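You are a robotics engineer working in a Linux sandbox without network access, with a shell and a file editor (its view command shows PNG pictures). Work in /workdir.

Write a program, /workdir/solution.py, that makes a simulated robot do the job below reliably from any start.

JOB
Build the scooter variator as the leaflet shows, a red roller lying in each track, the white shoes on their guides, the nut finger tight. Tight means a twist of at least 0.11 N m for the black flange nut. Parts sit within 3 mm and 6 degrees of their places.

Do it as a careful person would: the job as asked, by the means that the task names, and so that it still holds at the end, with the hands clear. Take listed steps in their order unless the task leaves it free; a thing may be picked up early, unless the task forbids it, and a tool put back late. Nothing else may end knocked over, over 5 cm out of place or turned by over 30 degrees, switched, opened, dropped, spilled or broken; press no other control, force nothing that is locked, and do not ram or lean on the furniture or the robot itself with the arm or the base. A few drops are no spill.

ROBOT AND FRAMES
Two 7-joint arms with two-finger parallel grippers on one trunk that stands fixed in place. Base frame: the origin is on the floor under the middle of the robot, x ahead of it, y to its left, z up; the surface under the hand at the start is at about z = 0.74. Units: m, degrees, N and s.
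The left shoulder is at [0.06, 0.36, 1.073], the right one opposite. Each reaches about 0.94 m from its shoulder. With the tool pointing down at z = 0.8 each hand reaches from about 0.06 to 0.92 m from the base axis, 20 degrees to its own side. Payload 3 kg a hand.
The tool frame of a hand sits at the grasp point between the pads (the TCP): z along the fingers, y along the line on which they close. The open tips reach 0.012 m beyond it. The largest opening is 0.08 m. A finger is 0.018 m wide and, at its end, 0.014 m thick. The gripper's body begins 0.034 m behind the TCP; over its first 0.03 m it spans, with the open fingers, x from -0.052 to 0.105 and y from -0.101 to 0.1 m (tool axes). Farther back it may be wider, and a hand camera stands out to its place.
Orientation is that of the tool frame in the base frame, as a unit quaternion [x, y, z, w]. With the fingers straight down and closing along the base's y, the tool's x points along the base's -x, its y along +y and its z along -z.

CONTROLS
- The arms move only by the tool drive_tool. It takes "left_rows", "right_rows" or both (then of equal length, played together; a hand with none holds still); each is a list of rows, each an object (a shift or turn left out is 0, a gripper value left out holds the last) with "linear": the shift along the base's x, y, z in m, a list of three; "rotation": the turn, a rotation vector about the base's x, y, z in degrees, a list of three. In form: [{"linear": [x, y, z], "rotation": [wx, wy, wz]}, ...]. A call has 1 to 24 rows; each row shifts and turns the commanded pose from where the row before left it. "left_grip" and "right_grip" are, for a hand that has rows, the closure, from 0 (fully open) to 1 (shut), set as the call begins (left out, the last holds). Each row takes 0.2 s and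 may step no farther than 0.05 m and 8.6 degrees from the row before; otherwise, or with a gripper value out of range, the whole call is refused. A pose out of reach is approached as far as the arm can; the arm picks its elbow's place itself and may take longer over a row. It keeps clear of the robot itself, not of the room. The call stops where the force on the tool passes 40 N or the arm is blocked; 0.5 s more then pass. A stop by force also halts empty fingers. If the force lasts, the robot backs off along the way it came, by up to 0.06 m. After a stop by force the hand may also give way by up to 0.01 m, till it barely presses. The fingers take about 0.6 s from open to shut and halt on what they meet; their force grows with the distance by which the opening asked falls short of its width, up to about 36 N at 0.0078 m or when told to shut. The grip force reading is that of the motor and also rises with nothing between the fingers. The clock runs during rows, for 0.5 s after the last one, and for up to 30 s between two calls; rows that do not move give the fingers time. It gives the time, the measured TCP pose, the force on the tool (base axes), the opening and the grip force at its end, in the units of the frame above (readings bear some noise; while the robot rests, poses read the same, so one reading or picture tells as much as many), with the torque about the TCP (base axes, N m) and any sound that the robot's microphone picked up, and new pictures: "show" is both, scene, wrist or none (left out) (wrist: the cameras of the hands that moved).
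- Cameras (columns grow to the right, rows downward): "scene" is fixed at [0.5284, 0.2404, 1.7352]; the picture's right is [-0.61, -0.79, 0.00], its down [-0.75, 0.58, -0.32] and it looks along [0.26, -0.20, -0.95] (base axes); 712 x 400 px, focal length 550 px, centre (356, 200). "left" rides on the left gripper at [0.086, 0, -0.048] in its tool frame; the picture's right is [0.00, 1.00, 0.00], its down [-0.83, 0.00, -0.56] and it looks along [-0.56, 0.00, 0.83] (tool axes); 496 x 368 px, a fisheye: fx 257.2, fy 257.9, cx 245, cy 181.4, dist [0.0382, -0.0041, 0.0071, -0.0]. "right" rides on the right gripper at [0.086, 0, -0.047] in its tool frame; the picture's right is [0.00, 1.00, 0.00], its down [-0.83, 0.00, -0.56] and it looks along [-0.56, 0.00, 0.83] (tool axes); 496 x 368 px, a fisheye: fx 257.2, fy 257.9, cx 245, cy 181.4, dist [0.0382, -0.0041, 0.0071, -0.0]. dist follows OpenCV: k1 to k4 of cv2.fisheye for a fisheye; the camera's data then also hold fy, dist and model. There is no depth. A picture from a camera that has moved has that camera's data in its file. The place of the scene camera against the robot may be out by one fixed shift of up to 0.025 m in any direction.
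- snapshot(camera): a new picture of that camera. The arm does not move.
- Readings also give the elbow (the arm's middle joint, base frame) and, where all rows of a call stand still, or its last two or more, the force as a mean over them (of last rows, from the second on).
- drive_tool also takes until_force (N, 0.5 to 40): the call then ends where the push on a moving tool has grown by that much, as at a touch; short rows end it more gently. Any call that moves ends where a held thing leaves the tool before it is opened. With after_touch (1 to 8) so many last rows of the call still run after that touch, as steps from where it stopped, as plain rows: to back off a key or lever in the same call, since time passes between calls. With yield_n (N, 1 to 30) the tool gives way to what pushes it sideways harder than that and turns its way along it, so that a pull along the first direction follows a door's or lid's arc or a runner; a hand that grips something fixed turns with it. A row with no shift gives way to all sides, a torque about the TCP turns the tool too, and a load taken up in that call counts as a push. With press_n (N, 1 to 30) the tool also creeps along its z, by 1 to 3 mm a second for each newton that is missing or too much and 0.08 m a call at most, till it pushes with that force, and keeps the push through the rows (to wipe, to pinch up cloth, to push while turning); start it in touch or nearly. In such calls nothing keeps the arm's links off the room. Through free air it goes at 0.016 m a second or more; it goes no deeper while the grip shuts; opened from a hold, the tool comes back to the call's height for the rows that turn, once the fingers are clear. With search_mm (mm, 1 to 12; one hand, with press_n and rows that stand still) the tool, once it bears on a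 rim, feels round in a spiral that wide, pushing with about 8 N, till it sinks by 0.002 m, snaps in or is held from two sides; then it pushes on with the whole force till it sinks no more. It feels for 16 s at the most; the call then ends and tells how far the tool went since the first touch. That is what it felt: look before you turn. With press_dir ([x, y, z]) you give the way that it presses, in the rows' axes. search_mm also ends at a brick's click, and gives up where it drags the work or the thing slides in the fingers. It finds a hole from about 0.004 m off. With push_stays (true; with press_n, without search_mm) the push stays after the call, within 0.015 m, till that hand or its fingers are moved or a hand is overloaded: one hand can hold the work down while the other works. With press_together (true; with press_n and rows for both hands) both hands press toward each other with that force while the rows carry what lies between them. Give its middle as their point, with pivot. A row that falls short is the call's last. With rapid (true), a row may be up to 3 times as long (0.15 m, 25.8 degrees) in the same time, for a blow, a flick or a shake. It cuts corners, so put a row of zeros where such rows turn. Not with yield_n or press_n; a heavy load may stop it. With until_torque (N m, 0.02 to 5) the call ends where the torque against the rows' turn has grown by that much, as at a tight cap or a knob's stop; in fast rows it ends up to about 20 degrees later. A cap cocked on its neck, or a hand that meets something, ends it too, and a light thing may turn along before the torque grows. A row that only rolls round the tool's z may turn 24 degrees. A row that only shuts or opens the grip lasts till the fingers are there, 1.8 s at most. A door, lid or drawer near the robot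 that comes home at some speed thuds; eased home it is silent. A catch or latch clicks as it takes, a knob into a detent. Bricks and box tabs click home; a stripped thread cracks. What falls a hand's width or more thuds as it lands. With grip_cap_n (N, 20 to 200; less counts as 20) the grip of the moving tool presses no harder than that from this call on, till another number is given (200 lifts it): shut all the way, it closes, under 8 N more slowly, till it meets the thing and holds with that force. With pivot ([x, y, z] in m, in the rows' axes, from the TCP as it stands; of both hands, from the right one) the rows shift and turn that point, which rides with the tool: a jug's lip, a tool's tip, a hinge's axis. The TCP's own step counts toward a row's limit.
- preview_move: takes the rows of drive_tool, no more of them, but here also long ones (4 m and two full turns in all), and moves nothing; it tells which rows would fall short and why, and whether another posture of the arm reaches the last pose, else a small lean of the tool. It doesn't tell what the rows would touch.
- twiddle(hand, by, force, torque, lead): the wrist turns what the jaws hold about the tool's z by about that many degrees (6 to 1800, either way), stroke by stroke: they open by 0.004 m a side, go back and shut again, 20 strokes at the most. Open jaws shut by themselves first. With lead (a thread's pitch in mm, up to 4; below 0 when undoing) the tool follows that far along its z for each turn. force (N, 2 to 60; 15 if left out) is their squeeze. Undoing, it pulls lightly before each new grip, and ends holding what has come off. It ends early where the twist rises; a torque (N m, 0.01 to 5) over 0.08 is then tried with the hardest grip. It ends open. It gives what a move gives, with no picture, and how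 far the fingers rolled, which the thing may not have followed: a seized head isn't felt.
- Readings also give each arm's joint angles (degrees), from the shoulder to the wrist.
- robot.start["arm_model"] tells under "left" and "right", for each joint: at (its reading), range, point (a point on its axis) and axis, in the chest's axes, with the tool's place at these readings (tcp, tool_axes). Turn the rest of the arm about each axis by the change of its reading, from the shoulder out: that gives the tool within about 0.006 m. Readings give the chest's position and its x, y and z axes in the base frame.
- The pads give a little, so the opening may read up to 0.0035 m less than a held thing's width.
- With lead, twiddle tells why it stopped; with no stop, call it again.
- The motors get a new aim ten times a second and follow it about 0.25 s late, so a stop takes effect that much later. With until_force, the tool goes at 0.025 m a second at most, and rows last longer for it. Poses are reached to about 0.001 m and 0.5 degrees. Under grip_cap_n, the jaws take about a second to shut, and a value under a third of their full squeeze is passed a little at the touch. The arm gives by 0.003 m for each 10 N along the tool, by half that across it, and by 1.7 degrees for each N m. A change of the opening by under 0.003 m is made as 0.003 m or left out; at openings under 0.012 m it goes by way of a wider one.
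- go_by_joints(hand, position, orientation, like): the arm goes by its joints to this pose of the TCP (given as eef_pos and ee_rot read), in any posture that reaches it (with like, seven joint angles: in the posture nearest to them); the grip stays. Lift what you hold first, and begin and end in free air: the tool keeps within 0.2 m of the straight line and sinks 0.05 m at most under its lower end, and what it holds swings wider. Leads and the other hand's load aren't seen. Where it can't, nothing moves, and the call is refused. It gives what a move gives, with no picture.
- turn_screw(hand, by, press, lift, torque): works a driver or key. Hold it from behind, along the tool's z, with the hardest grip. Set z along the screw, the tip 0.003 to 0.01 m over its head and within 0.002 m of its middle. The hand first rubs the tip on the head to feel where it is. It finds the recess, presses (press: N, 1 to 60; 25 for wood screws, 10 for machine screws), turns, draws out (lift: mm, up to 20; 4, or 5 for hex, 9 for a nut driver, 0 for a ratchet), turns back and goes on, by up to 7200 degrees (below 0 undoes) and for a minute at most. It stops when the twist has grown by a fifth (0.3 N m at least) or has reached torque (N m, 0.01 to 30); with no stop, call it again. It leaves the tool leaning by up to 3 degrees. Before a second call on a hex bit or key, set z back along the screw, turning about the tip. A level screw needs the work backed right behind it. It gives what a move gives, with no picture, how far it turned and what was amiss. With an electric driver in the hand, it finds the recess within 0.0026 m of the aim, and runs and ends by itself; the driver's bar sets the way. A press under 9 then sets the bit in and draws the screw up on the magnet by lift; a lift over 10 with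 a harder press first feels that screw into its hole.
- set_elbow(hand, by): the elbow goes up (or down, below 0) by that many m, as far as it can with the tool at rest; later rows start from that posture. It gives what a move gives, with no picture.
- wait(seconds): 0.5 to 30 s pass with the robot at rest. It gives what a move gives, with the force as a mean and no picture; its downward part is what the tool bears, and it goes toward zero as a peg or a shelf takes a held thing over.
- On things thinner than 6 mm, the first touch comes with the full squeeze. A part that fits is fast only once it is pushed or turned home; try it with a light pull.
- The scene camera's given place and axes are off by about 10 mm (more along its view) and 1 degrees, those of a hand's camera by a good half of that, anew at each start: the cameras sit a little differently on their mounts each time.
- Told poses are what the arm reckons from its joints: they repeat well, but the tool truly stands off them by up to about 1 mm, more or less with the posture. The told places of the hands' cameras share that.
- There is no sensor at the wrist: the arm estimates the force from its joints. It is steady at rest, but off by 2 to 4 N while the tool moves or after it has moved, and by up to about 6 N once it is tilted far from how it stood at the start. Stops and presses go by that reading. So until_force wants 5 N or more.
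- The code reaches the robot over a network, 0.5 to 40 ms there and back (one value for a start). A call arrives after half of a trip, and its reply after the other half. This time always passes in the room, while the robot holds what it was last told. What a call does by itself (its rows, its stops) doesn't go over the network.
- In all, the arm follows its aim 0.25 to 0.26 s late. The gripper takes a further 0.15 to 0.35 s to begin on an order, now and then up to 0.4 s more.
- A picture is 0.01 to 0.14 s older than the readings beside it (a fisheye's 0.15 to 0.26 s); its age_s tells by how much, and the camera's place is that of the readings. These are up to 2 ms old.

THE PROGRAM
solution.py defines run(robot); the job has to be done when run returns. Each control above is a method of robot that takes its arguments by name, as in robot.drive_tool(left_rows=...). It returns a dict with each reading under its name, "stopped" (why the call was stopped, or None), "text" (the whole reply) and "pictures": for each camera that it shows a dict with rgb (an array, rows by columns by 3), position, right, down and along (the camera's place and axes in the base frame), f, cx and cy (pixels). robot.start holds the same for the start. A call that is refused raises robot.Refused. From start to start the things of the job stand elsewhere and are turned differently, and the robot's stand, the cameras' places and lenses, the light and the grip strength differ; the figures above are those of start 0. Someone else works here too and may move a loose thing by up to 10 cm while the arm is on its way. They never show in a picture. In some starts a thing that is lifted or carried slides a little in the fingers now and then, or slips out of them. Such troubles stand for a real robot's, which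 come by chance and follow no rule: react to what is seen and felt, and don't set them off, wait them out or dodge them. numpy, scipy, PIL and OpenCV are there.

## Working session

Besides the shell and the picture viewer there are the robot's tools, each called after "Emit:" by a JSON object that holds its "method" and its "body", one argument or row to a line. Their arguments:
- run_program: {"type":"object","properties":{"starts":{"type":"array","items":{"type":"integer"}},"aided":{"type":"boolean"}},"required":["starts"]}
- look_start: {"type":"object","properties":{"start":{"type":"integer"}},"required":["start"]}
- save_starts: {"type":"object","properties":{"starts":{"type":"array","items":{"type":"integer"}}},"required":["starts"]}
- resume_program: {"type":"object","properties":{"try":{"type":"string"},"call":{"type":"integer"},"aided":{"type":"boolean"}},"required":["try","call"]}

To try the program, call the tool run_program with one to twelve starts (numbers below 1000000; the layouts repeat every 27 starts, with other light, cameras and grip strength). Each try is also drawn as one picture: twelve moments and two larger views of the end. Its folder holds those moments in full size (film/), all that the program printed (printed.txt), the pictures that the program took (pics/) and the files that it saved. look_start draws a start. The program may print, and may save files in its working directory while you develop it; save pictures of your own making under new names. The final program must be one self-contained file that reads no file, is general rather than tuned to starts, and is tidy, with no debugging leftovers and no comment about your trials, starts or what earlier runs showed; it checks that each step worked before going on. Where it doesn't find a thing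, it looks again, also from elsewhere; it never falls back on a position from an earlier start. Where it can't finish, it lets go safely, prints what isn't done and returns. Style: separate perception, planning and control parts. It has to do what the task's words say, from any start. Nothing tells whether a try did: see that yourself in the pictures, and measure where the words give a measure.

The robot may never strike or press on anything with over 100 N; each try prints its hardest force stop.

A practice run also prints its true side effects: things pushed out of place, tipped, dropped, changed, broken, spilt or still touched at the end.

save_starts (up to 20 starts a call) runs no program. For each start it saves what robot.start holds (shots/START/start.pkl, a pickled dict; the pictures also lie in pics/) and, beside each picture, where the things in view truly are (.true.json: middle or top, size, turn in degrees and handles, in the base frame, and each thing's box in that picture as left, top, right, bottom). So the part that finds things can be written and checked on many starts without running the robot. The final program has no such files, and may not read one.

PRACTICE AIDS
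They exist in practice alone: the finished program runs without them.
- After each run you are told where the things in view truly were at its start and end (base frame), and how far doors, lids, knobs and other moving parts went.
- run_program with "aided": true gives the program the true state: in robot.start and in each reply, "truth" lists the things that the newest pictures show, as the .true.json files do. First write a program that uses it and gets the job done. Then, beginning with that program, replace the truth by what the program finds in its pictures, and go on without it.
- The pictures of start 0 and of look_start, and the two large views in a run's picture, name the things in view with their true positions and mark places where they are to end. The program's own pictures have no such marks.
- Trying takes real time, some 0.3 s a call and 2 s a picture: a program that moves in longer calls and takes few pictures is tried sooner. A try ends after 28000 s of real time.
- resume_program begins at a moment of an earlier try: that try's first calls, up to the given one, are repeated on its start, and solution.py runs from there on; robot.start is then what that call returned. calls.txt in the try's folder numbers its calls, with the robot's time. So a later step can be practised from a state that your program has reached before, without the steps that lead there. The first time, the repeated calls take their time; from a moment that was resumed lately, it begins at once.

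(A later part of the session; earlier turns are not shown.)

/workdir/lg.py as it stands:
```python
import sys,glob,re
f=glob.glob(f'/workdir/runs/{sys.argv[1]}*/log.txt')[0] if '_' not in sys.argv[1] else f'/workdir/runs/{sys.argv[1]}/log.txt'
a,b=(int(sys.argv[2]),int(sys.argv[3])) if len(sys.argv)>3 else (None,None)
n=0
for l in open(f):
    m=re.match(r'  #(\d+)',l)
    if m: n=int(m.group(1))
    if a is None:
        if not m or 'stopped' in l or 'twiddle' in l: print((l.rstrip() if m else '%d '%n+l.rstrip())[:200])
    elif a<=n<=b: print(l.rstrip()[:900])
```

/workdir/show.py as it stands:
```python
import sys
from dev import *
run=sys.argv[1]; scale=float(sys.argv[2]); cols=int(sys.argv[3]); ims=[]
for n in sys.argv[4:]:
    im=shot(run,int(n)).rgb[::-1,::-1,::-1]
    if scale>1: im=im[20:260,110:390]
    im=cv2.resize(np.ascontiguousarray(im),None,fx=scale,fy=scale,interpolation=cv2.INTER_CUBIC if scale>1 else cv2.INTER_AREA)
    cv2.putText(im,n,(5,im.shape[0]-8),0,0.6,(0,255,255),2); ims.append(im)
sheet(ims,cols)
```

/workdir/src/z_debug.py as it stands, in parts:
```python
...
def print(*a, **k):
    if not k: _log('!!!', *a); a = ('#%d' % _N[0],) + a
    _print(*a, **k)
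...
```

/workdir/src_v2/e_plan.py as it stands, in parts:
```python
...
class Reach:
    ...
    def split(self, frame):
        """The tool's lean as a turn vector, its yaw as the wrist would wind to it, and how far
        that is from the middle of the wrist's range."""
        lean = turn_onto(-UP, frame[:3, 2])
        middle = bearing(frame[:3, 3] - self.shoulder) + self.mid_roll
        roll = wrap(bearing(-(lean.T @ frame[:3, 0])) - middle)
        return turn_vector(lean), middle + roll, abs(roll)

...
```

Emit:
{"method": "run_program", "body": {
  "starts": [2,6,7,8,9,10],
  "aided": true
}}

```text
start 2: the program ran to its end; ended at 886 s after 399 calls; force stops 0; side effects: none; picture: runs/022_start2/film.png
truly, at the start (base frame, m): pulley sleeve middle [0.683, -0.128, 0.761], turned -104.0 degrees; ramp plate middle [0.828, -0.126, 0.747], turned -90.0 degrees; red roller weight middle [0.755, 0.38, 0.757], turned -90.0 degrees; red roller weight middle [0.755, 0.33, 0.757], turned -90.0 degrees; red roller weight middle [0.754, 0.28, 0.757], turned -90.0 degrees; red roller weight middle [0.855, 0.38, 0.757], turned -90.0 degrees; red roller weight middle [0.857, 0.33, 0.757], turned -90.0 degrees; red roller weight middle [0.857, 0.287, 0.757], turned -87.0 degrees; white guide shoe middle [0.711, -0.201, 0.749], turned 17.0 degrees; white guide shoe middle [0.745, -0.123, 0.749], turned -2.0 degrees; white guide shoe middle [0.769, -0.292, 0.749], turned 3.0 degrees; black flange nut middle [0.712, -0.263, 0.746], turned -102.0 degrees; black damper rubber middle [0.685, -0.492, 0.754], turned -90.0 degrees
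truly, at the end (base frame, m): ramp plate middle [0.785, 0.06, 0.801], turned 29.0 degrees; white guide shoe middle [0.825, 0.06, 0.799], turned 0.0 degrees; white guide shoe middle [0.765, 0.026, 0.799], turned -120.0 degrees; white guide shoe middle [0.765, 0.095, 0.799], turned 120.0 degrees; black flange nut middle [0.785, 0.06, 0.815], turned 60.0 degrees; black damper rubber middle [0.685, -0.492, 0.754], turned -90.0 degrees; black damper rubber middle [0.685, -0.577, 0.754], turned -90.0 degrees; black damper rubber middle [0.81, -0.492, 0.754], turned -90.0 degrees; black damper rubber middle [0.81, -0.577, 0.754], turned -90.0 degrees
#203 Setback: the ramp plate slipped out of the fingers.

start 6: the program ran to its end; ended at 961 s after 422 calls; force stops 0; side effects: none; picture: runs/022_start6/film.png
truly, at the start (base frame, m): pulley sleeve middle [0.702, -0.082, 0.761], turned -79.0 degrees; ramp plate middle [0.852, -0.157, 0.747], turned -79.0 degrees; red roller weight middle [0.755, 0.38, 0.757], turned -90.0 degrees; red roller weight middle [0.755, 0.33, 0.757], turned -90.0 degrees; red roller weight middle [0.755, 0.28, 0.757], turned -90.0 degrees; red roller weight middle [0.855, 0.38, 0.757], turned -90.0 degrees; red roller weight middle [0.855, 0.33, 0.757], turned -90.0 degrees; red roller weight middle [0.849, 0.28, 0.757], turned -90.0 degrees; white guide shoe middle [0.63, -0.117, 0.749], turned -34.0 degrees; white guide shoe middle [0.794, -0.247, 0.749], turned -22.0 degrees; white guide shoe middle [0.707, -0.269, 0.749], turned -17.0 degrees; black flange nut middle [0.878, -0.264, 0.746], turned -64.0 degrees
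truly, at the end (base frame, m): ramp plate middle [0.785, 0.06, 0.801], turned 30.0 degrees; red roller weight middle [0.763, 0.073, 0.778], turned -30.0 degrees; red roller weight middle [0.762, 0.048, 0.778], turned 30.0 degrees; white guide shoe middle [0.825, 0.06, 0.799], turned 0.0 degrees; white guide shoe middle [0.765, 0.095, 0.799], turned 119.0 degrees; white guide shoe middle [0.765, 0.026, 0.799], turned -120.0 degrees; black flange nut middle [0.785, 0.06, 0.815], turned 61.0 degrees; black damper rubber middle [0.685, -0.492, 0.754], turned -90.0 degrees; black damper rubber middle [0.685, -0.577, 0.754], turned -90.0 degrees; black damper rubber middle [0.81, -0.492, 0.754], turned -90.0 degrees; black damper rubber middle [0.81, -0.577, 0.754], turned -90.0 degrees
#146 Setback: the roller slipped out of the fingers.
#241 Setback: the ramp plate slipped out of the fingers.
#341 Setback: the shoe slipped out of the fingers.

start 7: the program ran to its end; ended at 779 s after 356 calls; force stops 0; side effects: none; picture: runs/022_start7/film.png
truly, at the start (base frame, m): pulley sleeve middle [0.606, 0.015, 0.761], turned -70.0 degrees; ramp plate middle [0.836, -0.17, 0.747], turned -71.0 degrees; red roller weight middle [0.757, 0.38, 0.757], turned -90.0 degrees; red roller weight middle [0.75, 0.33, 0.757], turned -90.0 degrees; red roller weight middle [0.755, 0.28, 0.757], turned -90.0 degrees; red roller weight middle [0.855, 0.38, 0.757], turned -90.0 degrees; red roller weight middle [0.855, 0.33, 0.757], turned -90.0 degrees; red roller weight middle [0.855, 0.28, 0.757], turned -90.0 degrees; white guide shoe middle [0.679, -0.2, 0.749], turned -19.0 degrees; white guide shoe middle [0.68, -0.135, 0.749], turned 13.0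 degrees; white guide shoe middle [0.863, -0.302, 0.749], turned 31.0 degrees; black flange nut middle [0.8, -0.29, 0.746], turned -96.0 degrees
truly, at the end (base frame, m): ramp plate middle [0.785, 0.06, 0.801], turned 29.0 degrees; red roller weight middle [0.762, 0.048, 0.778], turned 30.0 degrees; white guide shoe middle [0.765, 0.026, 0.799], turned -121.0 degrees; white guide shoe middle [0.825, 0.06, 0.799], turned -1.0 degrees; white guide shoe middle [0.766, 0.094, 0.799], turned 119.0 degrees; black flange nut middle [0.785, 0.06, 0.815], turned 60.0 degrees; black damper rubber middle [0.685, -0.492, 0.754], turned -90.0 degrees; black damper rubber middle [0.685, -0.577, 0.754], turned -90.0 degrees; black damper rubber middle [0.81, -0.492, 0.754], turned -90.0 degrees; black damper rubber middle [0.81, -0.577, 0.754], turned -90.0 degrees

start 8: the program ran to its end; ended at 610 s after 292 calls; force stops 0; side effects: none; picture: runs/022_start8/film.png
truly, at the start (base frame, m): pulley sleeve middle [0.762, -0.104, 0.761], turned -114.0 degrees; ramp plate middle [0.854, -0.09, 0.747], turned -72.0 degrees; red roller weight middle [0.755, 0.38, 0.757], turned -90.0 degrees; red roller weight middle [0.757, 0.33, 0.757], turned -90.0 degrees; red roller weight middle [0.755, 0.28, 0.757], turned -90.0 degrees; red roller weight middle [0.855, 0.38, 0.757], turned -90.0 degrees; red roller weight middle [0.855, 0.33, 0.757], turned -90.0 degrees; red roller weight middle [0.855, 0.28, 0.757], turned -90.0 degrees; white guide shoe middle [0.755, -0.145, 0.749], turned 3.0 degrees; white guide shoe middle [0.677, -0.125, 0.749], turned -27.0 degrees; white guide shoe middle [0.684, -0.183, 0.749], turned 22.0 degrees; black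 flange nut middle [0.873, -0.266, 0.746], turned -65.0 degrees
truly, at the end (base frame, m): pulley sleeve middle [0.785, 0.06, 0.773], turned -83.0 degrees; ramp plate middle [0.854, -0.09, 0.747], turned -72.0 degrees; red roller weight middle [0.762, 0.047, 0.778], turned 30.0 degrees; red roller weight middle [0.808, 0.073, 0.778], turned -150.0 degrees; red roller weight middle [0.786, 0.086, 0.778], turned -90.0 degrees; red roller weight middle [0.79, 0.022, 0.791], turned -82.0 degrees; red roller weight middle [0.763, 0.073, 0.778], turned -30.0 degrees; red roller weight middle [0.785, 0.034, 0.778], turned 93.0 degrees; white guide shoe middle [0.755, -0.145, 0.749], turned 3.0 degrees; white guide shoe middle [0.677, -0.125, 0.749], turned -27.0 degrees; white guide shoe middle [0.684, -0.183, 0.749], turned 22.0 degrees; black flange nut middle [0.873, -0.266, 0.746], turned -65.0 degrees; black damper rubber middle [0.81, -0.492, 0.754], turned -90.0 degrees; black damper rubber middle [0.685, -0.492, 0.754], turned -90.0 degrees; black damper rubber middle [0.81, -0.577, 0.754], turned -90.0 degrees; black damper rubber middle [0.685, -0.577, 0.754], turned -90.0 degrees
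#188 Setback: the roller doesn't sit right.
#219 Setback: the roller doesn't sit right.
#292 Setback: no roller is to be seen within reach.
n.py", line 1872, in new
    r = old(*a, **k)
  File "solution.py", line 1824, in fit
    raise Setback(f"the {seat.kind.name} could not be fitted")
<run_path>.Setback: the roller could not be fitted

start 9: the program ran to its end; ended at 467 s after 246 calls; force stops 0; side effects: none; picture: runs/022_start9/film.png
truly, at the start (base frame, m): pulley sleeve middle [0.662, -0.08, 0.761], turned -66.0 degrees; ramp plate middle [0.838, -0.074, 0.747], turned -93.0 degrees; red roller weight middle [0.755, 0.38, 0.757], turned -90.0 degrees; red roller weight middle [0.749, 0.306, 0.757], turned -90.0 degrees; red roller weight middle [0.755, 0.28, 0.757], turned -90.0 degrees; red roller weight middle [0.853, 0.358, 0.757], turned -90.0 degrees; red roller weight middle [0.855, 0.33, 0.757], turned -90.0 degrees; red roller weight middle [0.855, 0.28, 0.757], turned -90.0 degrees; white guide shoe middle [0.891, -0.186, 0.749], turned -5.0 degrees; white guide shoe middle [0.649, -0.201, 0.749], turned 13.0 degrees; white guide shoe middle [0.77, -0.168, 0.749], turned -23.0 degrees; black flange nut middle [0.812, -0.278, 0.746], turned -117.0 degrees
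truly, at the end (base frame, m): pulley sleeve middle [0.785, 0.06, 0.773], turned 113.0 degrees; ramp plate middle [0.838, -0.074, 0.747], turned -93.0 degrees; red roller weight middle [0.763, 0.074, 0.778], turned -30.0 degrees; red roller weight middle [0.785, 0.086, 0.778], turned -90.0 degrees; red roller weight middle [0.808, 0.073, 0.778], turned -150.0 degrees; red roller weight middle [0.833, 0.412, 0.749], turned -89.0 degrees; red roller weight middle [0.785, 0.034, 0.778], turned -90.0 degrees; red roller weight middle [0.763, 0.047, 0.778], turned 30.0 degrees; white guide shoe middle [0.891, -0.186, 0.749], turned -5.0 degrees; white guide shoe middle [0.649, -0.201, 0.749], turned 13.0 degrees; white guide shoe middle [0.77, -0.168, 0.749], turned -23.0 degrees; black flange nut middle [0.812, -0.278, 0.746], turned -117.0 degrees; black damper rubber middle [0.685, -0.492, 0.754], turned -90.0 degrees; leaflet middle [1.05, 0.148, 0.873], turned -78.0 degrees; black damper rubber middle [0.685, -0.577, 0.754], turned -90.0 degrees; black damper rubber middle [0.81, -0.492, 0.754], turned -90.0 degrees
#218 Setback: the fingers met something at the roller.
#229 Setback: the fingers met something at the roller.
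#246 Setback: the fingers met something at the roller.
n.py", line 1872, in new
    r = old(*a, **k)
  File "solution.py", line 1824, in fit
    raise Setback(f"the {seat.kind.name} could not be fitted")
<run_path>.Setback: the roller could not be fitted

start 10: the program ran to its end; ended at 929 s after 413 calls; force stops 0; side effects: va slide0 is still touched; picture: runs/022_start10/film.png
truly, at the start (base frame, m): pulley sleeve middle [0.673, 0.036, 0.761], turned -57.0 degrees; ramp plate middle [0.898, -0.089, 0.747], turned -125.0 degrees; red roller weight middle [0.755, 0.38, 0.757], turned -90.0 degrees; red roller weight middle [0.765, 0.354, 0.757], turned -88.0 degrees; red roller weight middle [0.755, 0.28, 0.757], turned -90.0 degrees; red roller weight middle [0.858, 0.38, 0.757], turned -90.0 degrees; red roller weight middle [0.855, 0.33, 0.757], turned -90.0 degrees; red roller weight middle [0.855, 0.28, 0.757], turned -90.0 degrees; white guide shoe middle [0.657, -0.073, 0.749], turned -7.0 degrees; white guide shoe middle [0.662, -0.209, 0.749], turned 31.0 degrees; white guide shoe middle [0.673, -0.15, 0.749], turned -29.0 degrees; black flange nut middle [0.716, -0.18, 0.746], turned -107.0 degrees; black damper rubber middle [0.685, -0.492, 0.754], turned -90.0 degrees
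truly, at the end (base frame, m): ramp plate middle [0.785, 0.06, 0.801], turned 29.0 degrees; red roller weight middle [0.762, 0.048, 0.778], turned -150.0 degrees; white guide shoe middle [0.824, 0.064, 0.848], turned -1.0 degrees; white guide shoe middle [0.662, -0.209, 0.749], turned 31.0 degrees; white guide shoe middle [0.825, 0.06, 0.799], turned -1.0 degrees; black flange nut middle [0.716, -0.18, 0.746], turned -107.0 degrees; leaflet middle [1.089, -0.059, 0.873], turned -89.0 degrees; black damper rubber middle [0.685, -0.492, 0.754], turned -90.0 degrees; black damper rubber middle [0.685, -0.577, 0.754], turned -90.0 degrees; black damper rubber middle [0.81, -0.492, 0.754], turned -90.0 degrees; black damper rubber middle [0.81, -0.577, 0.754], turned -90.0 degrees
#89 Setback: the roller slipped out of the fingers.
#204 Setback: the roller slipped out of the fingers.
#252 Setback: the ramp plate slipped out of the fingers.
#317 Setback: the left hand fell short of its aim.
#363 Setback: the shoe doesn't go in.
#413 Setback: the shoe doesn't go in.
ion.py", line 1872, in new
    r = old(*a, **k)
  File "solution.py", line 1824, in fit
    raise Setback(f"the {seat.kind.name} could not be fitted")
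<run_path>.Setback: the shoe could not be fitted
```

```bash
cd /workdir; for s in 2 6 10; do echo == $s; python - <<EOF
import re
L=open('runs/022_start$s/log.txt').read().split('\n')
for i,l in enumerate(L):
    if 'slipped' in l and l.startswith('!!!'):
        j=i
        while not L[j].startswith('pick'): j-=1
        print('--',L[j][:70])
        for m in L[max(j,i-4):i]:
            print('   ',m[:130])
        k=i
        while not L[k].startswith(' seen'): k+=1
        print('   ->',L[k][:100])
EOF
done
```

```text
== 2
-- pick left ramp plate 0 640.7 -117.0 742.9 w24 yaw -120 tilt 0 cant 0 s
      #201 l 1 show=wrist | 641.9 -118.6 757.3 F -2.1 0.4 0.0 w23.7 
     gripped 0.8 -0.1 0.1 / 0.1 0.1 -0.2 0.67 true -0.7 1.6 5.6 yaw -91
      #202 l 2 | 641.3 -118.6 775.3 F -0.1 1.1 -1.4 w23.7 
      #203 l 19 | 678.8 -72.2 796.6 F -0.7 -1.2 1.4 w0.0 stopped in row 5 (left hand): the held thing left the tool; the commanded pos
   ->  seen ramp plate 0 666.4 -89.2 742.6 0.76 true -0.4 1.2 4.4 yaw -71
== 6
-- pick left roller 0 855.2 328.6 757.1 w14 yaw -93 tilt 0 cant -6 skew 0
      #144 l 1 show=wrist | 854.4 334.3 766.2 F -1.2 1.0 -0.2 w13.3 
     gripped -3.8 -0.0 -0.0 / -0.0 -0.1 0.0 0.84 true -1.4 3.1 2.1 yaw -91
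      #145 l 2 | 854.2 335.0 785.0 F -0.2 -0.1 -0.4 w13.3 
      #146 l 23 | 825.7 212.9 784.2 F -1.3 0.1 0.3 w0.0 stopped in row 8 (left hand): the held thing left the tool; the commanded pose
   ->  seen roller 0 855.7 380.0 757.1 0.80 true -0.7 0.0 -0.1 yaw -90
-- pick right ramp plate 0 851.2 -156.7 743.1 w24 yaw -29 tilt -20 cant 0
      #239 r 4 ight_grip=1.0 | 849.9 -155.9 759.4 F 1.5 0.4 -1.4 w23.0 
      #240 r 2 | 848.9 -155.6 777.1 F -1.0 -0.2 -3.0 w22.8 
    put right ramp plate 0 625.4 -20.9 743.2
      #241 r 17 | 625.3 -19.2 775.9 F -0.2 0.6 -2.1 w0.0 stopped in row 17 (right hand): the held thing left the tool; the commanded p
   ->  seen ramp plate 0 627.6 -22.4 742.7 0.78 true -0.6 0.4 4.3 yaw -88
-- pick right shoe 0 706.2 -268.8 750.2 w18 yaw -16 tilt 0 cant 0 skew 0 
      #339 r 4 ight_grip=1.0 | 705.6 -267.9 756.5 F 1.1 -0.5 0.9 w17.7 
      #340 r 2 | 706.2 -268.7 774.3 F 0.5 -0.3 -1.4 w17.7 
    put right shoe 0 609.4 -180.9 750.2
      #341 r 9 | 608.8 -180.7 772.4 F 0.5 -1.6 0.7 w0.0 stopped in row 9 (right hand): the held thing left the tool; the commanded pos
   ->  seen shoe 0 619.9 -190.3 750.1 0.80 true -0.9 1.3 -1.1 yaw -28
== 10
-- pick left roller 0 754.7 380.4 756.8 w14 yaw 86 tilt 0 cant 0 skew 0 o
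      #87 l 1 show=wrist | 753.9 384.7 766.8 F 0.0 0.4 0.8 w13.2 
     gripped -1.9 0.1 -0.0 / -0.0 0.0 0.1 0.66 true 0.6 -2.3 0.4 yaw -90
      #88 l 2 | 754.1 384.5 785.2 F 0.8 0.3 0.6 w13.2 
      #89 l 24 | 767.9 235.2 788.2 F -0.5 0.5 1.8 w0.0 stopped in row 13 (left hand): the held thing left the tool; the commanded pose
   ->  seen roller 0 763.6 353.4 756.8 0.82 true 1.4 0.6 0.2 yaw -88
-- pick left roller 0 799.8 203.9 748.8 w14 yaw 30 tilt 0 cant 0 skew 0 o
      #202 l 1 show=wrist | 804.0 207.0 758.5 F -0.2 -0.4 1.2 w13.2 
     gripped -1.3 -0.1 0.0 / 0.0 -0.0 -0.1 0.81 true 0.0 -0.7 0.4 yaw -149
      #203 l 2 | 803.8 207.0 776.2 F 1.5 -0.4 0.8 w13.2 
      #204 l 24 | 803.2 121.3 836.7 F 1.2 0.4 0.5 w0.0 stopped in row 19 (left hand): the held thing left the tool; the commanded pose
   ->  seen roller 0 823.6 407.1 748.8 0.77 true 1.4 -0.1 0.2 yaw -95
-- pick right ramp plate 0 897.9 -90.7 742.8 w24 yaw 195 tilt 44 cant 0 s
      #250 r 4 ight_grip=1.0 | 894.8 -91.4 760.3 F -1.2 1.4 1.6 w23.2 
      #251 r 2 | 894.2 -91.3 777.8 F -1.2 4.2 -2.0 w23.2 
    put right ramp plate 0 623.8 11.9 742.8
      #252 r 23 | 880.6 -86.2 807.7 F -2.6 2.7 -0.4 w0.0 stopped in row 3 (right hand): the held thing left the tool; the commanded po
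   ->  seen ramp plate 0 898.3 -90.5 742.6 0.75 true 0.7 0.5 4.4 yaw -123
```

```bash
cd /workdir; python lg.py 022_start8 | grep -v "^[0-9]*  fixture" | awk '$1+0>150 || /^  #/' | cut -c1-170 | head -50
```

```text
  #52 l 15 til_force=7 | 784.2 59.9 833.1 F -1.5 1.7 2.3 w23.2 stopped in row 10 (left hand): the force on the tool changed by as much as was asked; the
  #53 l 2 press_n=10 search_mm=2 | 782.9 59.6 800.9 F 0.2 0.0 3.3 w23.2 stopped in row 2 (left hand): it sank and bears again, or is held from two sides; the comm
151  in hand 0.0 -0.1 0.0 / -0.0 -0.0 -0.1 0.83 true 0.1 0.1 -0.8 yaw 31
153  in hand -0.0 -0.1 -0.0 / -0.0 0.0 -0.1 0.78 true 0.0 0.8 -0.8 yaw 31
159  check roller 210 1 True 0.68 -0.3 0.1 -0.2 / -0.1 -0.0 0.0 true -0.5 0.5 -0.5 yaw 30
159 === fit roller 270 call 159 clock 286.4
159 pick left roller 0 557.7 397.3 757.8 w14 yaw -131 tilt 0 cant 0 skew 0 off -4 stretch 426
164  seen nothing
164 pick left roller 0 854.8 279.0 757.7 w14 yaw 85 tilt 0 cant 6 skew 0 off -4 stretch 697
169  seen roller 0 854.7 278.8 757.7 0.72 true 0.3 1.2 -0.7 yaw -90
173  gripped -1.1 0.0 0.0 / 0.0 0.0 -0.0 0.78 true -0.1 0.9 -1.3 yaw -90
177  in hand -1.4 0.0 -2.5 / 0.0 12.0 -0.0 0.25 true -1.1 -0.3 -2.8 yaw 89
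179  in hand -0.0 -0.0 -0.0 / -0.0 -0.0 0.0 0.00 true -1.2 -0.5 -0.9 yaw 89
186  check roller 270 1 False 0.34 0.2 0.1 -0.1 / 0.0 0.0 -0.2 true -0.5 0.6 -0.7 yaw 90
188  check roller 270 2 False 0.41 0.1 0.2 -0.1 / -0.0 -0.0 -0.2 true -0.4 0.5 -0.6 yaw 90
188 !!! Setback: the roller doesn't sit right.
188 === recover roller 270 call 188 clock 340.2
192 inspect 756.8 22.8 859.3 230
192 known: ram(854,-89,744)0.65 sho(677,-124,751)0.64 nut(872,-265,747)0.74 sho(684,-182,751)0.63 sho(754,-145,751)0.63 rol(856,374,750)1.00
192 pick left roller 0 855.9 374.2 749.8 w14 yaw -89 tilt 0 cant -6 skew 0 off -4 stretch 696
196  seen roller 0 855.6 380.0 757.7 0.82 true -0.6 -0.0 -0.7 yaw -90
196 pick left roller 0 855.6 380.0 757.7 w14 yaw -90 tilt 0 cant -6 skew 0 off -4 stretch 694
200  seen roller 0 855.6 380.1 757.7 0.82 true -0.6 -0.1 -0.7 yaw -90
204  gripped -0.2 0.0 -0.0 / 0.0 -0.0 -0.0 0.85 true -0.6 -0.1 -1.2 yaw -89
208  in hand 1.5 0.0 -5.1 / 0.0 -24.0 -0.0 0.39 true -0.6 -2.2 -5.8 yaw -90
210  in hand -0.0 0.0 -0.0 / 0.0 -0.0 -0.0 0.00 true -0.7 -0.5 -0.1 yaw -90
  #212 l 3 til_force=7 | 786.7 36.7 804.7 F 1.0 0.3 3.3 w13.3 stopped in row 3 (left hand): the force on the tool changed by as much as was asked; the c
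  #213 l 2 press_n=10 search_mm=2 | 789.8 29.5 800.9 F 0.9 -0.1 3.4 w13.3 stopped in row 2 (left hand): it sank and bears again, or is held from two sides; the comm
217  check roller 270 1 False 0.00 -0.5 0.0 -0.0 / -0.0 -0.1 -0.0 true 0.2 0.7 -0.7 yaw 93
219  check roller 270 2 False 0.26 0.1 -0.0 0.0 / -0.0 0.0 0.0 true -0.4 0.7 -0.8 yaw 93
219 !!! Setback: the roller doesn't sit right.
219 === recover roller 270 call 219 clock 402.6
223 inspect 757.1 22.9 859.6 230
223 known: ram(854,-89,744)0.65 sho(677,-124,751)0.64 nut(872,-265,747)0.74 sho(684,-182,751)0.63 sho(754,-145,751)0.63
225 inspect 645.3 -60.7 740.8 260
225 known: ram(854,-89,744)0.65 sho(677,-124,751)0.64 nut(872,-265,747)0.74 sho(684,-182,751)0.63 sho(754,-145,751)0.63
227 inspect 645.3 59.3 740.8 260
227 known: ram(854,-89,744)0.65 sho(677,-124,751)0.64 nut(872,-265,747)0.74 sho(684,-182,751)0.63 sho(754,-145,751)0.63
229 inspect 875.3 -60.7 740.8 260
229 known: ram(854,-89,744)0.65 sho(677,-124,751)0.64 nut(872,-265,747)0.74 sho(684,-182,751)0.63 sho(754,-145,751)0.63
231 inspect 875.3 59.3 740.8 260
231 known: ram(854,-89,744)0.65 sho(677,-124,751)0.64 nut(872,-265,747)0.74 sho(684,-182,751)0.63 sho(754,-145,751)0.63
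233 inspect 645.3 179.3 740.8 260
233 known: ram(854,-89,744)0.65 sho(677,-124,751)0.64 nut(872,-265,747)0.74 sho(684,-182,751)0.63 sho(754,-145,751)0.63
237 inspect 645.3 -220.7 740.8 260
237 known: ram(854,-89,744)0.65 sho(677,-124,751)0.64 nut(872,-265,747)0.74 sho(684,-182,751)0.63 sho(754,-145,751)0.63
241 inspect 875.3 179.3 740.8 260
241 known: ram(854,-89,744)0.65 sho(677,-124,751)0.64 nut(872,-265,747)0.74 sho(684,-182,751)0.63 sho(754,-145,751)0.63
245 inspect 875.3 -220.7 740.8 260
245 known: ram(854,-89,744)0.65 sho(677,-124,751)0.64 nut(872,-265,747)0.74 sho(684,-182,751)0.63 sho(754,-145,751)0.63
```

```bash
cd /workdir; python lg.py 022_start9 | grep -v "^[0-9]*  \(fixture\|in hand\|gripped\)" | sed -n '1,1p;8,200p' | cut -c1-150 | sed 's/stopped in row/st/; s/(left hand): the force on the tool changed.*/F/'
```

```text
34 known: rol(749,307,758)0.82 rol(854,281,758)0.77 rol(755,381,758)0.78 rol(854,331,758)0.76 rol(852,359,758)0.74 rol(755,281,758)0.80 ram(839,-73,74
61  check sleeve 0 1 True 0.82 0.3 0.6 0.1 / -0.3 0.1 0.0 true 0.3 -1.4 -1.0 yaw 113
61 === fit roller 30 call 61 clock 136.2
61 pick left roller 0 755.2 281.1 757.9 w14 yaw -87 tilt 0 cant 0 skew 0 off 4 stretch 620
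65  seen roller 0 754.4 281.4 757.9 0.81 true 0.6 -1.4 -0.9 yaw -90
80  check roller 30 1 True 0.76 0.2 -0.3 -0.1 / 0.1 0.0 -0.1 true 0.8 -0.5 -0.8 yaw -150
80 === fit roller 90 call 80 clock 165.6
80 pick left roller 0 749.0 306.8 757.9 w14 yaw -88 tilt 0 cant 0 skew 0 off 4 stretch 612
84  seen roller 0 748.0 307.1 757.9 0.81 true 1.0 -1.1 -0.9 yaw -90
100  check roller 90 1 True 0.76 -0.5 0.1 -0.2 / -0.0 -0.1 0.4 true 1.1 -0.9 -0.8 yaw -90
100 === fit roller 150 call 100 clock 195.6
100 pick left roller 0 754.9 380.7 757.9 w14 yaw -92 tilt 0 cant 0 skew 0 off 4 stretch 615
104  seen roller 0 754.1 381.0 757.9 0.81 true 0.9 -1.0 -0.9 yaw -90
120  check roller 150 1 True 0.75 0.3 0.8 -0.3 / -0.1 0.1 0.0 true 0.8 -1.5 -0.6 yaw -30
120 === fit roller 210 call 120 clock 225.7
120 pick left roller 0 854.2 281.2 757.9 w14 yaw -87 tilt 0 cant -9 skew 0 off 4 stretch 688
124  seen roller 0 854.0 281.2 757.9 0.77 true 1.0 -1.2 -0.9 yaw -90
124 pick left roller 0 854.0 281.2 757.9 w18 yaw -180 tilt 10 cant 0 skew 0 off 0 stretch 685
128  seen roller 0 855.0 280.9 757.9 0.73 true -0.0 -0.9 -0.9 yaw -90
132 put left roller 0 816.5 284.8 749.9
136 pick left roller 0 816.5 284.8 749.9 w14 yaw -90 tilt 0 cant -9 skew 0 off 4 stretch 652
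140  seen roller 0 816.0 285.9 749.9 0.80 true 1.0 -0.9 -0.9 yaw -91
156  check roller 210 1 True 0.73 0.1 -0.2 -0.1 / 0.0 0.0 0.2 true 0.9 -0.5 -0.9 yaw 30
156 === fit roller 270 call 156 clock 285.4
156 pick left roller 0 853.9 330.5 757.9 w14 yaw -73 tilt -20 cant 0 skew 20 off 0 stretch 696
160  seen roller 0 853.6 330.8 757.9 0.58 true 1.4 -0.8 -0.9 yaw -90
164 put left roller 0 816.5 412.8 749.9
  #166 l 10 til_force=6 | 816.9 411.2 757.5 F 0.6 0.9 2.0 w13.2 st 10 F
168 pick left roller 0 816.5 412.8 749.9 w14 yaw -90 tilt 0 cant 0 skew 0 off -4 stretch 679
172  seen roller 0 816.2 410.5 749.9 0.85 true 0.8 -0.5 -0.9 yaw -90
189  check roller 270 1 False 0.00 0.2 -0.0 0.0 / -0.0 0.0 -0.0 true 0.3 -0.8 -0.9 yaw -90
191  check roller 270 2 True 0.63 -0.2 0.1 -0.0 / 0.0 -0.1 0.1 true 0.7 -0.8 -0.9 yaw -90
191 === fit roller 330 call 191 clock 344.6
191 pick left roller 0 851.6 358.7 757.9 w14 yaw -94 tilt 0 cant -9 skew 0 off 4 stretch 680
195  seen roller 0 851.9 359.0 757.9 0.78 true 1.1 -1.0 -0.9 yaw -90
195 pick left roller 0 851.9 359.0 757.9 w14 yaw 92 tilt 0 cant 6 skew 0 off 4 stretch 690
200  seen roller 0 852.0 358.2 757.9 0.79 true 1.0 -0.2 -0.9 yaw -90
200 pick left roller 0 852.0 358.2 757.9 w18 yaw -2 tilt -10 cant 0 skew 0 off 0 stretch 679
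204  seen roller 0 852.3 358.7 757.9 0.83 true 0.7 -0.7 -0.9 yaw -90
208 put left roller 0 832.5 412.8 749.9
  #210 l 8 til_force=6 | 831.6 412.5 761.6 F -0.6 0.3 1.7 w16.8 st 6 F
212 pick left roller 0 832.5 412.8 749.9 w14 yaw -90 tilt 0 cant 0 skew 0 off 4 stretch 694
216  seen roller 0 832.4 413.4 749.9 0.83 true 0.6 -1.4 -0.9 yaw -89
  #218 l 6 til_force=8 | 833.0 409.9 764.9 F 0.8 -0.5 0.5 w25.7 st 6 F
218 !!! Setback: the fingers met something at the roller.
218 === recover roller 330 call 218 clock 395.7
222 inspect 833.0 409.9 764.9 230
222 known: ram(839,-73,744)0.64 sho(770,-167,751)0.65 sho(889,-185,751)0.70 nut(811,-276,747)0.81 sho(649,-200,751)0.73 sle1(754,253,753)0.67 rol(832,
222 pick left roller 0 832.4 413.4 749.9 w14 yaw 92 tilt 0 cant 0 skew 0 off 4 stretch 695
227  seen roller 0 832.4 412.7 749.9 0.78 true 0.6 -0.7 -0.9 yaw -89
  #229 l 6 til_force=8 | 832.8 416.9 764.9 F -0.1 0.7 -0.3 w25.7 st 6 F
229 !!! Setback: the fingers met something at the roller.
229 === recover roller 330 call 229 clock 420.6
233 inspect 832.8 416.9 764.9 230
233 known: ram(839,-73,744)0.64 sho(770,-167,751)0.65 sho(889,-185,751)0.70 nut(811,-276,747)0.81 sho(649,-200,751)0.73 sle1(754,253,753)0.67 rol(832,
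236 inspect 874.5 340.8 740.9 260
236 known: ram(839,-73,744)0.64 sho(770,-167,751)0.65 sho(889,-185,751)0.70 nut(811,-276,747)0.81 sho(649,-200,751)0.73 sle1(754,253,753)0.67 rol(832,
238 inspect 644.5 340.8 740.9 260
238 known: ram(839,-73,744)0.64 sho(770,-167,751)0.65 sho(889,-185,751)0.70 nut(811,-276,747)0.81 sho(649,-200,751)0.73 rol(832,413,750)1.00 sho(918,3
240 inspect 874.5 180.8 740.9 260
240 known: ram(839,-73,744)0.64 sho(770,-167,751)0.65 sho(889,-185,751)0.70 nut(811,-276,747)0.81 sho(649,-200,751)0.73 rol(832,413,750)1.00 sho(918,3
240 pick left roller 0 832.4 412.7 749.9 w14 yaw -89 tilt 0 cant 0 skew 0 off 4 stretch 694
244  seen roller 0 832.4 413.3 749.9 0.82 true 0.6 -1.3 -0.9 yaw -89
  #246 l 6 til_force=8 | 832.7 408.5 764.6 F 1.3 -0.6 0.5 w25.5 st 6 F
246 !!! Setback: the fingers met something at the roller.
246 Traceback (most recent call last):
246   File "solution.py", line 1935, in run
246     job.run()
246     ~~~~~~~^^
246   File "solution.py", line 1834, in run
246     self.fit(seat)
246     ~~~~~~~~^^^^^^
246   File "solution.py", line 1872, in new
246     r = old(*a, **k)
246   File "solution.py", line 1824, in fit
246     raise Setback(f"the {seat.kind.name} could not be fitted")
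246 <run_path>.Setback: the roller could not be fitted
246 
246 end; real time 285
```

View /workdir/runs/022_start9/film.png

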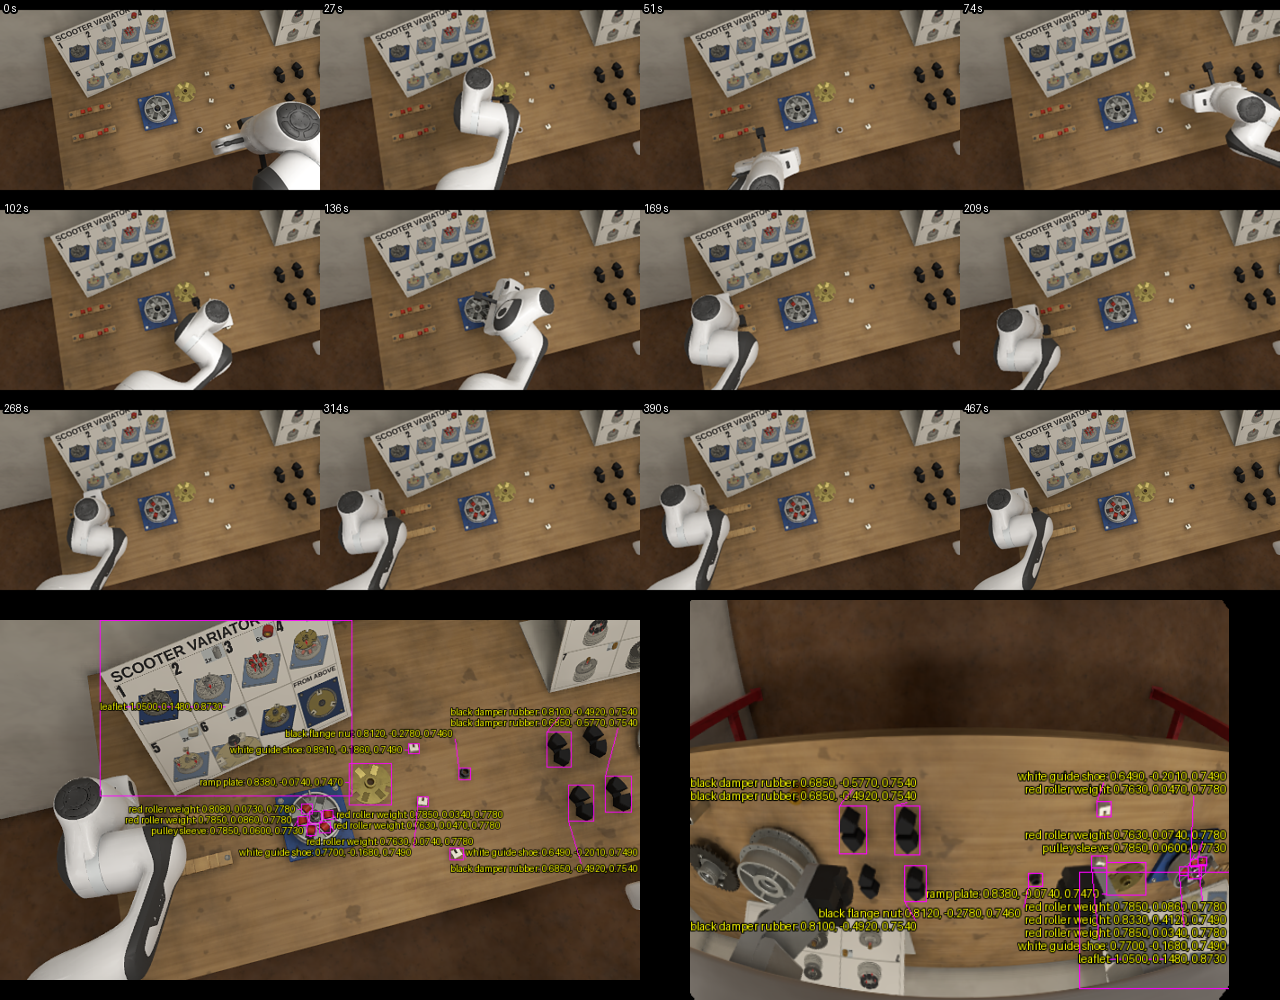

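```bash
cd /workdir; python show.py 022_start9 1 3 23 214 216 222 227 238; python lg.py 022_start10 | grep -v "^[0-9]*  \(fixture\)" | awk '$1+0>185 || /^  #(2|3|4)[0-9][0-9]/' | grep -v "^[0-9]* known\|Trace\|File\|~~" | cut -c1-130 | sed 's/stopped in row/st/; s/(\(left\|right\) hand): the force on the tool.*/F/' | head -90
```

```text
189 put left roller 0 799.8 203.9 748.8
193 pick left roller 0 799.8 203.9 748.8 w14 yaw 30 tilt 0 cant 0 skew 0 off 4 stretch 680
198  seen roller 0 799.9 204.8 748.8 0.82 true 1.1 0.2 0.2 yaw -149
202  gripped -1.3 -0.1 0.0 / 0.0 -0.0 -0.1 0.81 true 0.0 -0.7 0.4 yaw -149
  #204 l 24 | 803.2 121.3 836.7 F 1.2 0.4 0.5 w0.0 st 19 (left hand): the held thing left the tool; the commanded pose
204 !!! Setback: the roller slipped out of the fingers.
204 === recover roller 330 call 204 clock 376.4
208 inspect 803.2 121.3 836.7 230
210 inspect 873.8 59.9 739.8 260
212 inspect 873.8 179.9 739.8 260
212 pick left roller 1 825.6 401.7 754.8 w18 yaw -170 tilt 52 cant 0 skew 0 off 8 stretch 595
216  seen roller 0 823.6 407.1 748.8 0.77 true 1.4 -0.1 0.2 yaw -95
216 pick left roller 0 823.6 407.1 748.8 w14 yaw -95 tilt 0 cant -9 skew 0 off 4 stretch 656
220  seen roller 0 823.3 406.6 748.8 0.74 true 1.7 0.4 0.2 yaw -95
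  #222 l 6 til_force=8 | 821.9 402.5 759.9 F 0.8 0.7 0.5 w26.0 st 6 F
226  gripped -0.3 -0.1 0.0 / 0.0 0.0 -0.1 0.77 true 0.9 2.4 1.0 yaw -86
230  in hand -0.0 -0.0 -0.0 / 0.0 0.0 -0.1 0.76 true 2.6 -0.6 1.4 yaw 150
232  in hand -0.0 -0.1 -0.1 / 0.0 0.0 -0.1 0.73 true 2.1 -0.3 1.6 yaw 149
238  check roller 330 1 True 0.79 0.2 -0.0 -0.1 / -0.1 0.0 -0.4 true 1.4 0.2 0.3 yaw 150
240  check roller 30 1 True 0.57 -0.4 -0.1 -0.1 / -0.0 -0.0 0.3 true 1.0 0.2 0.3 yaw -150
240  check roller 90 1 True 0.62 -0.5 -0.2 -0.1 / -0.0 -0.1 -1.0 true 0.6 0.4 0.3 yaw -90
240  check roller 150 1 True 0.64 0.3 0.2 -0.1 / -0.1 0.0 0.0 true 1.4 -0.1 0.3 yaw -30
240  check roller 210 1 True 0.66 -0.2 0.6 -0.0 / -0.1 -0.1 0.1 true 0.9 0.6 0.2 yaw -150
240  check roller 270 1 True 0.48 -0.6 0.1 0.0 / 0.0 -0.1 0.2 true 0.7 0.0 0.2 yaw 90
240  check roller 330 1 True 0.48 -0.2 0.2 -0.0 / -0.0 0.0 -0.1 true 1.8 -0.1 0.2 yaw 150
240 === fit ramp plate 0 call 240 clock 442.9
240 pick right ramp plate 0 897.9 -90.7 742.8 w24 yaw 195 tilt 44 cant 0 skew 0 off 0 stretch 706
247  seen ramp plate 0 897.7 -90.6 742.6 0.75 true 0.3 1.6 4.4 yaw -125
251 put right ramp plate 0 623.8 11.9 742.8
  #252 r 23 | 880.6 -86.2 807.7 F -2.6 2.7 -0.4 w0.0 st 3 (right hand): the held thing left the tool; the commanded po
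252 !!! Setback: the ramp plate slipped out of the fingers.
252 === recover ramp plate 0 call 252 clock 470.2
256 inspect 880.6 -86.2 807.7 230
256 pick right ramp plate 0 898.4 -90.1 742.7 w24 yaw 197 tilt 44 cant 0 skew 0 off 0 stretch 707
260  seen ramp plate 0 898.3 -90.5 742.6 0.75 true 0.7 0.5 4.4 yaw -123
265 put right ramp plate 0 623.8 11.9 742.8
  #267 r 9 til_force=6 | 621.8 10.7 760.2 F -0.5 3.8 0.3 w23.2 st 9 F
269 pick left ramp plate 0 623.8 11.9 742.8 w24 yaw -150 tilt 0 cant 0 skew 0 off 0 stretch 585
276  seen ramp plate 0 623.8 12.6 742.5 0.78 true 1.2 0.4 4.5 yaw -119
280  gripped 0.8 0.0 0.1 / -0.2 0.1 0.1 0.74 true 1.3 0.8 5.7 yaw -119
283  in hand -0.0 0.0 0.1 / -0.0 0.0 -0.1 0.69 true 0.4 -0.2 5.5 yaw 30
285  in hand -0.0 -0.0 0.0 / -0.0 0.0 0.1 0.65 true 0.4 -0.2 4.9 yaw 30
289  in hand 0.0 0.0 0.0 / -0.0 0.1 -0.1 0.70 true 0.2 -0.2 5.6 yaw 30
296  check ramp plate 0 1 True 0.77 -0.5 0.2 -0.6 / 0.1 0.5 0.4 true 1.6 -0.0 4.8 yaw 30
298  check ramp plate 0 1 True 0.84 -0.3 0.0 -0.8 / 0.0 0.0 0.3 true 1.4 0.1 5.0 yaw 30
298 === fit shoe 0 call 298 clock 562.9
298 pick left shoe 0 673.3 -150.0 749.8 w18 yaw -211 tilt 12 cant 0 skew 0 off 0 stretch 680
302  seen shoe 0 671.9 -150.1 749.8 0.75 true 1.1 0.1 -0.8 yaw -29
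306  gripped 0.5 -0.1 0.0 / 0.0 0.0 -0.1 0.84 true 1.4 -0.4 -0.7 yaw -29
309  in hand -0.0 0.0 -0.0 / 0.0 0.0 -0.0 0.85 true 1.8 0.7 -0.6 yaw 0
311  in hand -0.0 -0.0 -0.0 / 0.0 0.0 -0.0 0.87 true 1.7 0.1 -0.5 yaw 0
  #314 l 6 til_force=7 | 822.0 59.6 818.4 F 3.3 -1.9 1.0 w17.2 st 5 F
317 !!! Setback: the left hand fell short of its aim.
317 === recover shoe 0 call 317 clock 610.5
321 inspect 818.1 59.4 850.2 230
321 pick left shoe 0 657.6 -73.3 749.8 w18 yaw -187 tilt 12 cant 0 skew 0 off 0 stretch 625
325  seen shoe 0 655.7 -72.8 749.8 0.75 true 1.3 -0.2 -0.8 yaw -7
329  gripped 1.1 -0.1 0.0 / 0.0 -0.0 -0.1 0.77 true 1.6 -0.3 -1.0 yaw -7
332  in hand 0.0 -0.0 0.0 / 0.0 0.0 -0.1 0.80 true 1.6 -0.1 -0.8 yaw 0
334  in hand -0.0 0.0 -0.0 / 0.0 0.0 -0.1 0.86 true 1.3 0.9 -1.2 yaw 0
  #336 l 6 til_force=7 | 821.0 59.0 829.9 F 1.8 0.1 2.7 w17.2 st 3 F
  #338 l 5 til_force=7 | 819.6 58.9 829.8 F 0.5 0.4 4.3 w17.2 st 3 F
  #340 l 5 til_force=7 | 818.5 58.0 830.2 F 1.3 0.6 3.4 w17.2 st 2 F
343  in hand 0.0 -0.0 0.0 / 0.0 0.0 -0.1 0.82 true 0.7 0.6 -1.2 yaw 0
345  in hand 0.0 0.0 0.0 / 0.0 0.0 -0.0 0.86 true 1.5 0.2 -0.6 yaw 0
  #347 l 6 til_force=7 | 821.6 59.5 830.1 F -0.4 -1.3 4.0 w17.2 st 3 F
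  #349 l 5 til_force=7 | 822.4 60.6 829.5 F 1.0 -2.3 4.1 w17.2 st 3 F
  #351 l 5 til_force=7 | 819.5 59.1 829.9 F 0.6 -0.5 5.0 w17.2 st 3 F
354  in hand 0.0 -0.0 0.0 / 0.0 0.0 -0.0 0.79 true 1.7 0.5 -0.4 yaw 0
356  in hand 0.0 0.0 0.0 / 0.0 0.0 0.0 0.85 true 1.6 0.1 -1.1 yaw 0
  #358 l 6 til_force=7 | 821.3 59.5 829.9 F 1.0 -0.9 3.1 w17.2 st 3 F
  #360 l 5 til_force=7 | 820.2 60.7 829.4 F 1.2 -0.9 4.7 w17.2 st 3 F
  #362 l 5 til_force=7 | 822.2 60.9 829.7 F -1.5 -2.6 4.4 w17.2 st 3 F
363 !!! Setback: the shoe doesn't go in.
363 === recover shoe 0 call 363 clock 767.2
364 put left shoe 0 655.8 59.9 749.8
  #366 l 10 til_force=6 | 653.7 59.0 763.9 F -0.3 0.3 1.9 w17.2 st 10 F
370 inspect 821.8 60.6 863.9 230
370 pick left shoe 0 655.8 59.9 749.8 w18 yaw -180 tilt 12 cant 0 skew 0 off 0 stretch 555
374  seen shoe 0 655.4 59.4 749.8 0.70 true 1.6 -0.4 -0.8 yaw 0
378  gripped 0.9 -0.0 0.0 / -0.0 0.0 -0.1 0.88 true 2.0 0.1 -0.7 yaw 0
381  in hand 0.0 -0.0 0.0 / -0.0 0.0 0.0 0.79 true 1.7 0.5 -0.8 yaw 0
383  in hand 0.0 0.0 0.0 / -0.0 0.0 0.0 0.89 true 2.0 0.0 -0.1 yaw 0
  #386 l 6 til_force=7 | 822.9 59.9 830.6 F 0.6 -0.4 2.6 w17.2 st 3 F
  #388 l 5 til_force=7 | 820.7 59.2 830.3 F -0.3 0.2 4.7 w17.2 st 3 F
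  #390 l 5 til_force=7 | 818.9 58.4 830.3 F 2.0 0.8 5.6 w17.2 st 3 F
393  in hand 0.0 -0.0 0.0 / -0.0 0.0 -0.1 0.82 true 0.9 -0.2 -1.0 yaw 0
395  in hand 0.0 -0.0 -0.0 / -0.0 0.0 -0.0 0.85 true 1.8 0.0 -0.9 yaw 0
  #397 l 6 til_force=7 | 823.6 60.2 830.4 F 0.4 0.7 2.4 w17.2 st 3 F
  #398 l 2 press_n=10 search_mm=2 | 821.6 59.3 829.9 F -1.5 -0.9 3.9 w17.2 st 2 (left hand): it sank and bears again, 
```

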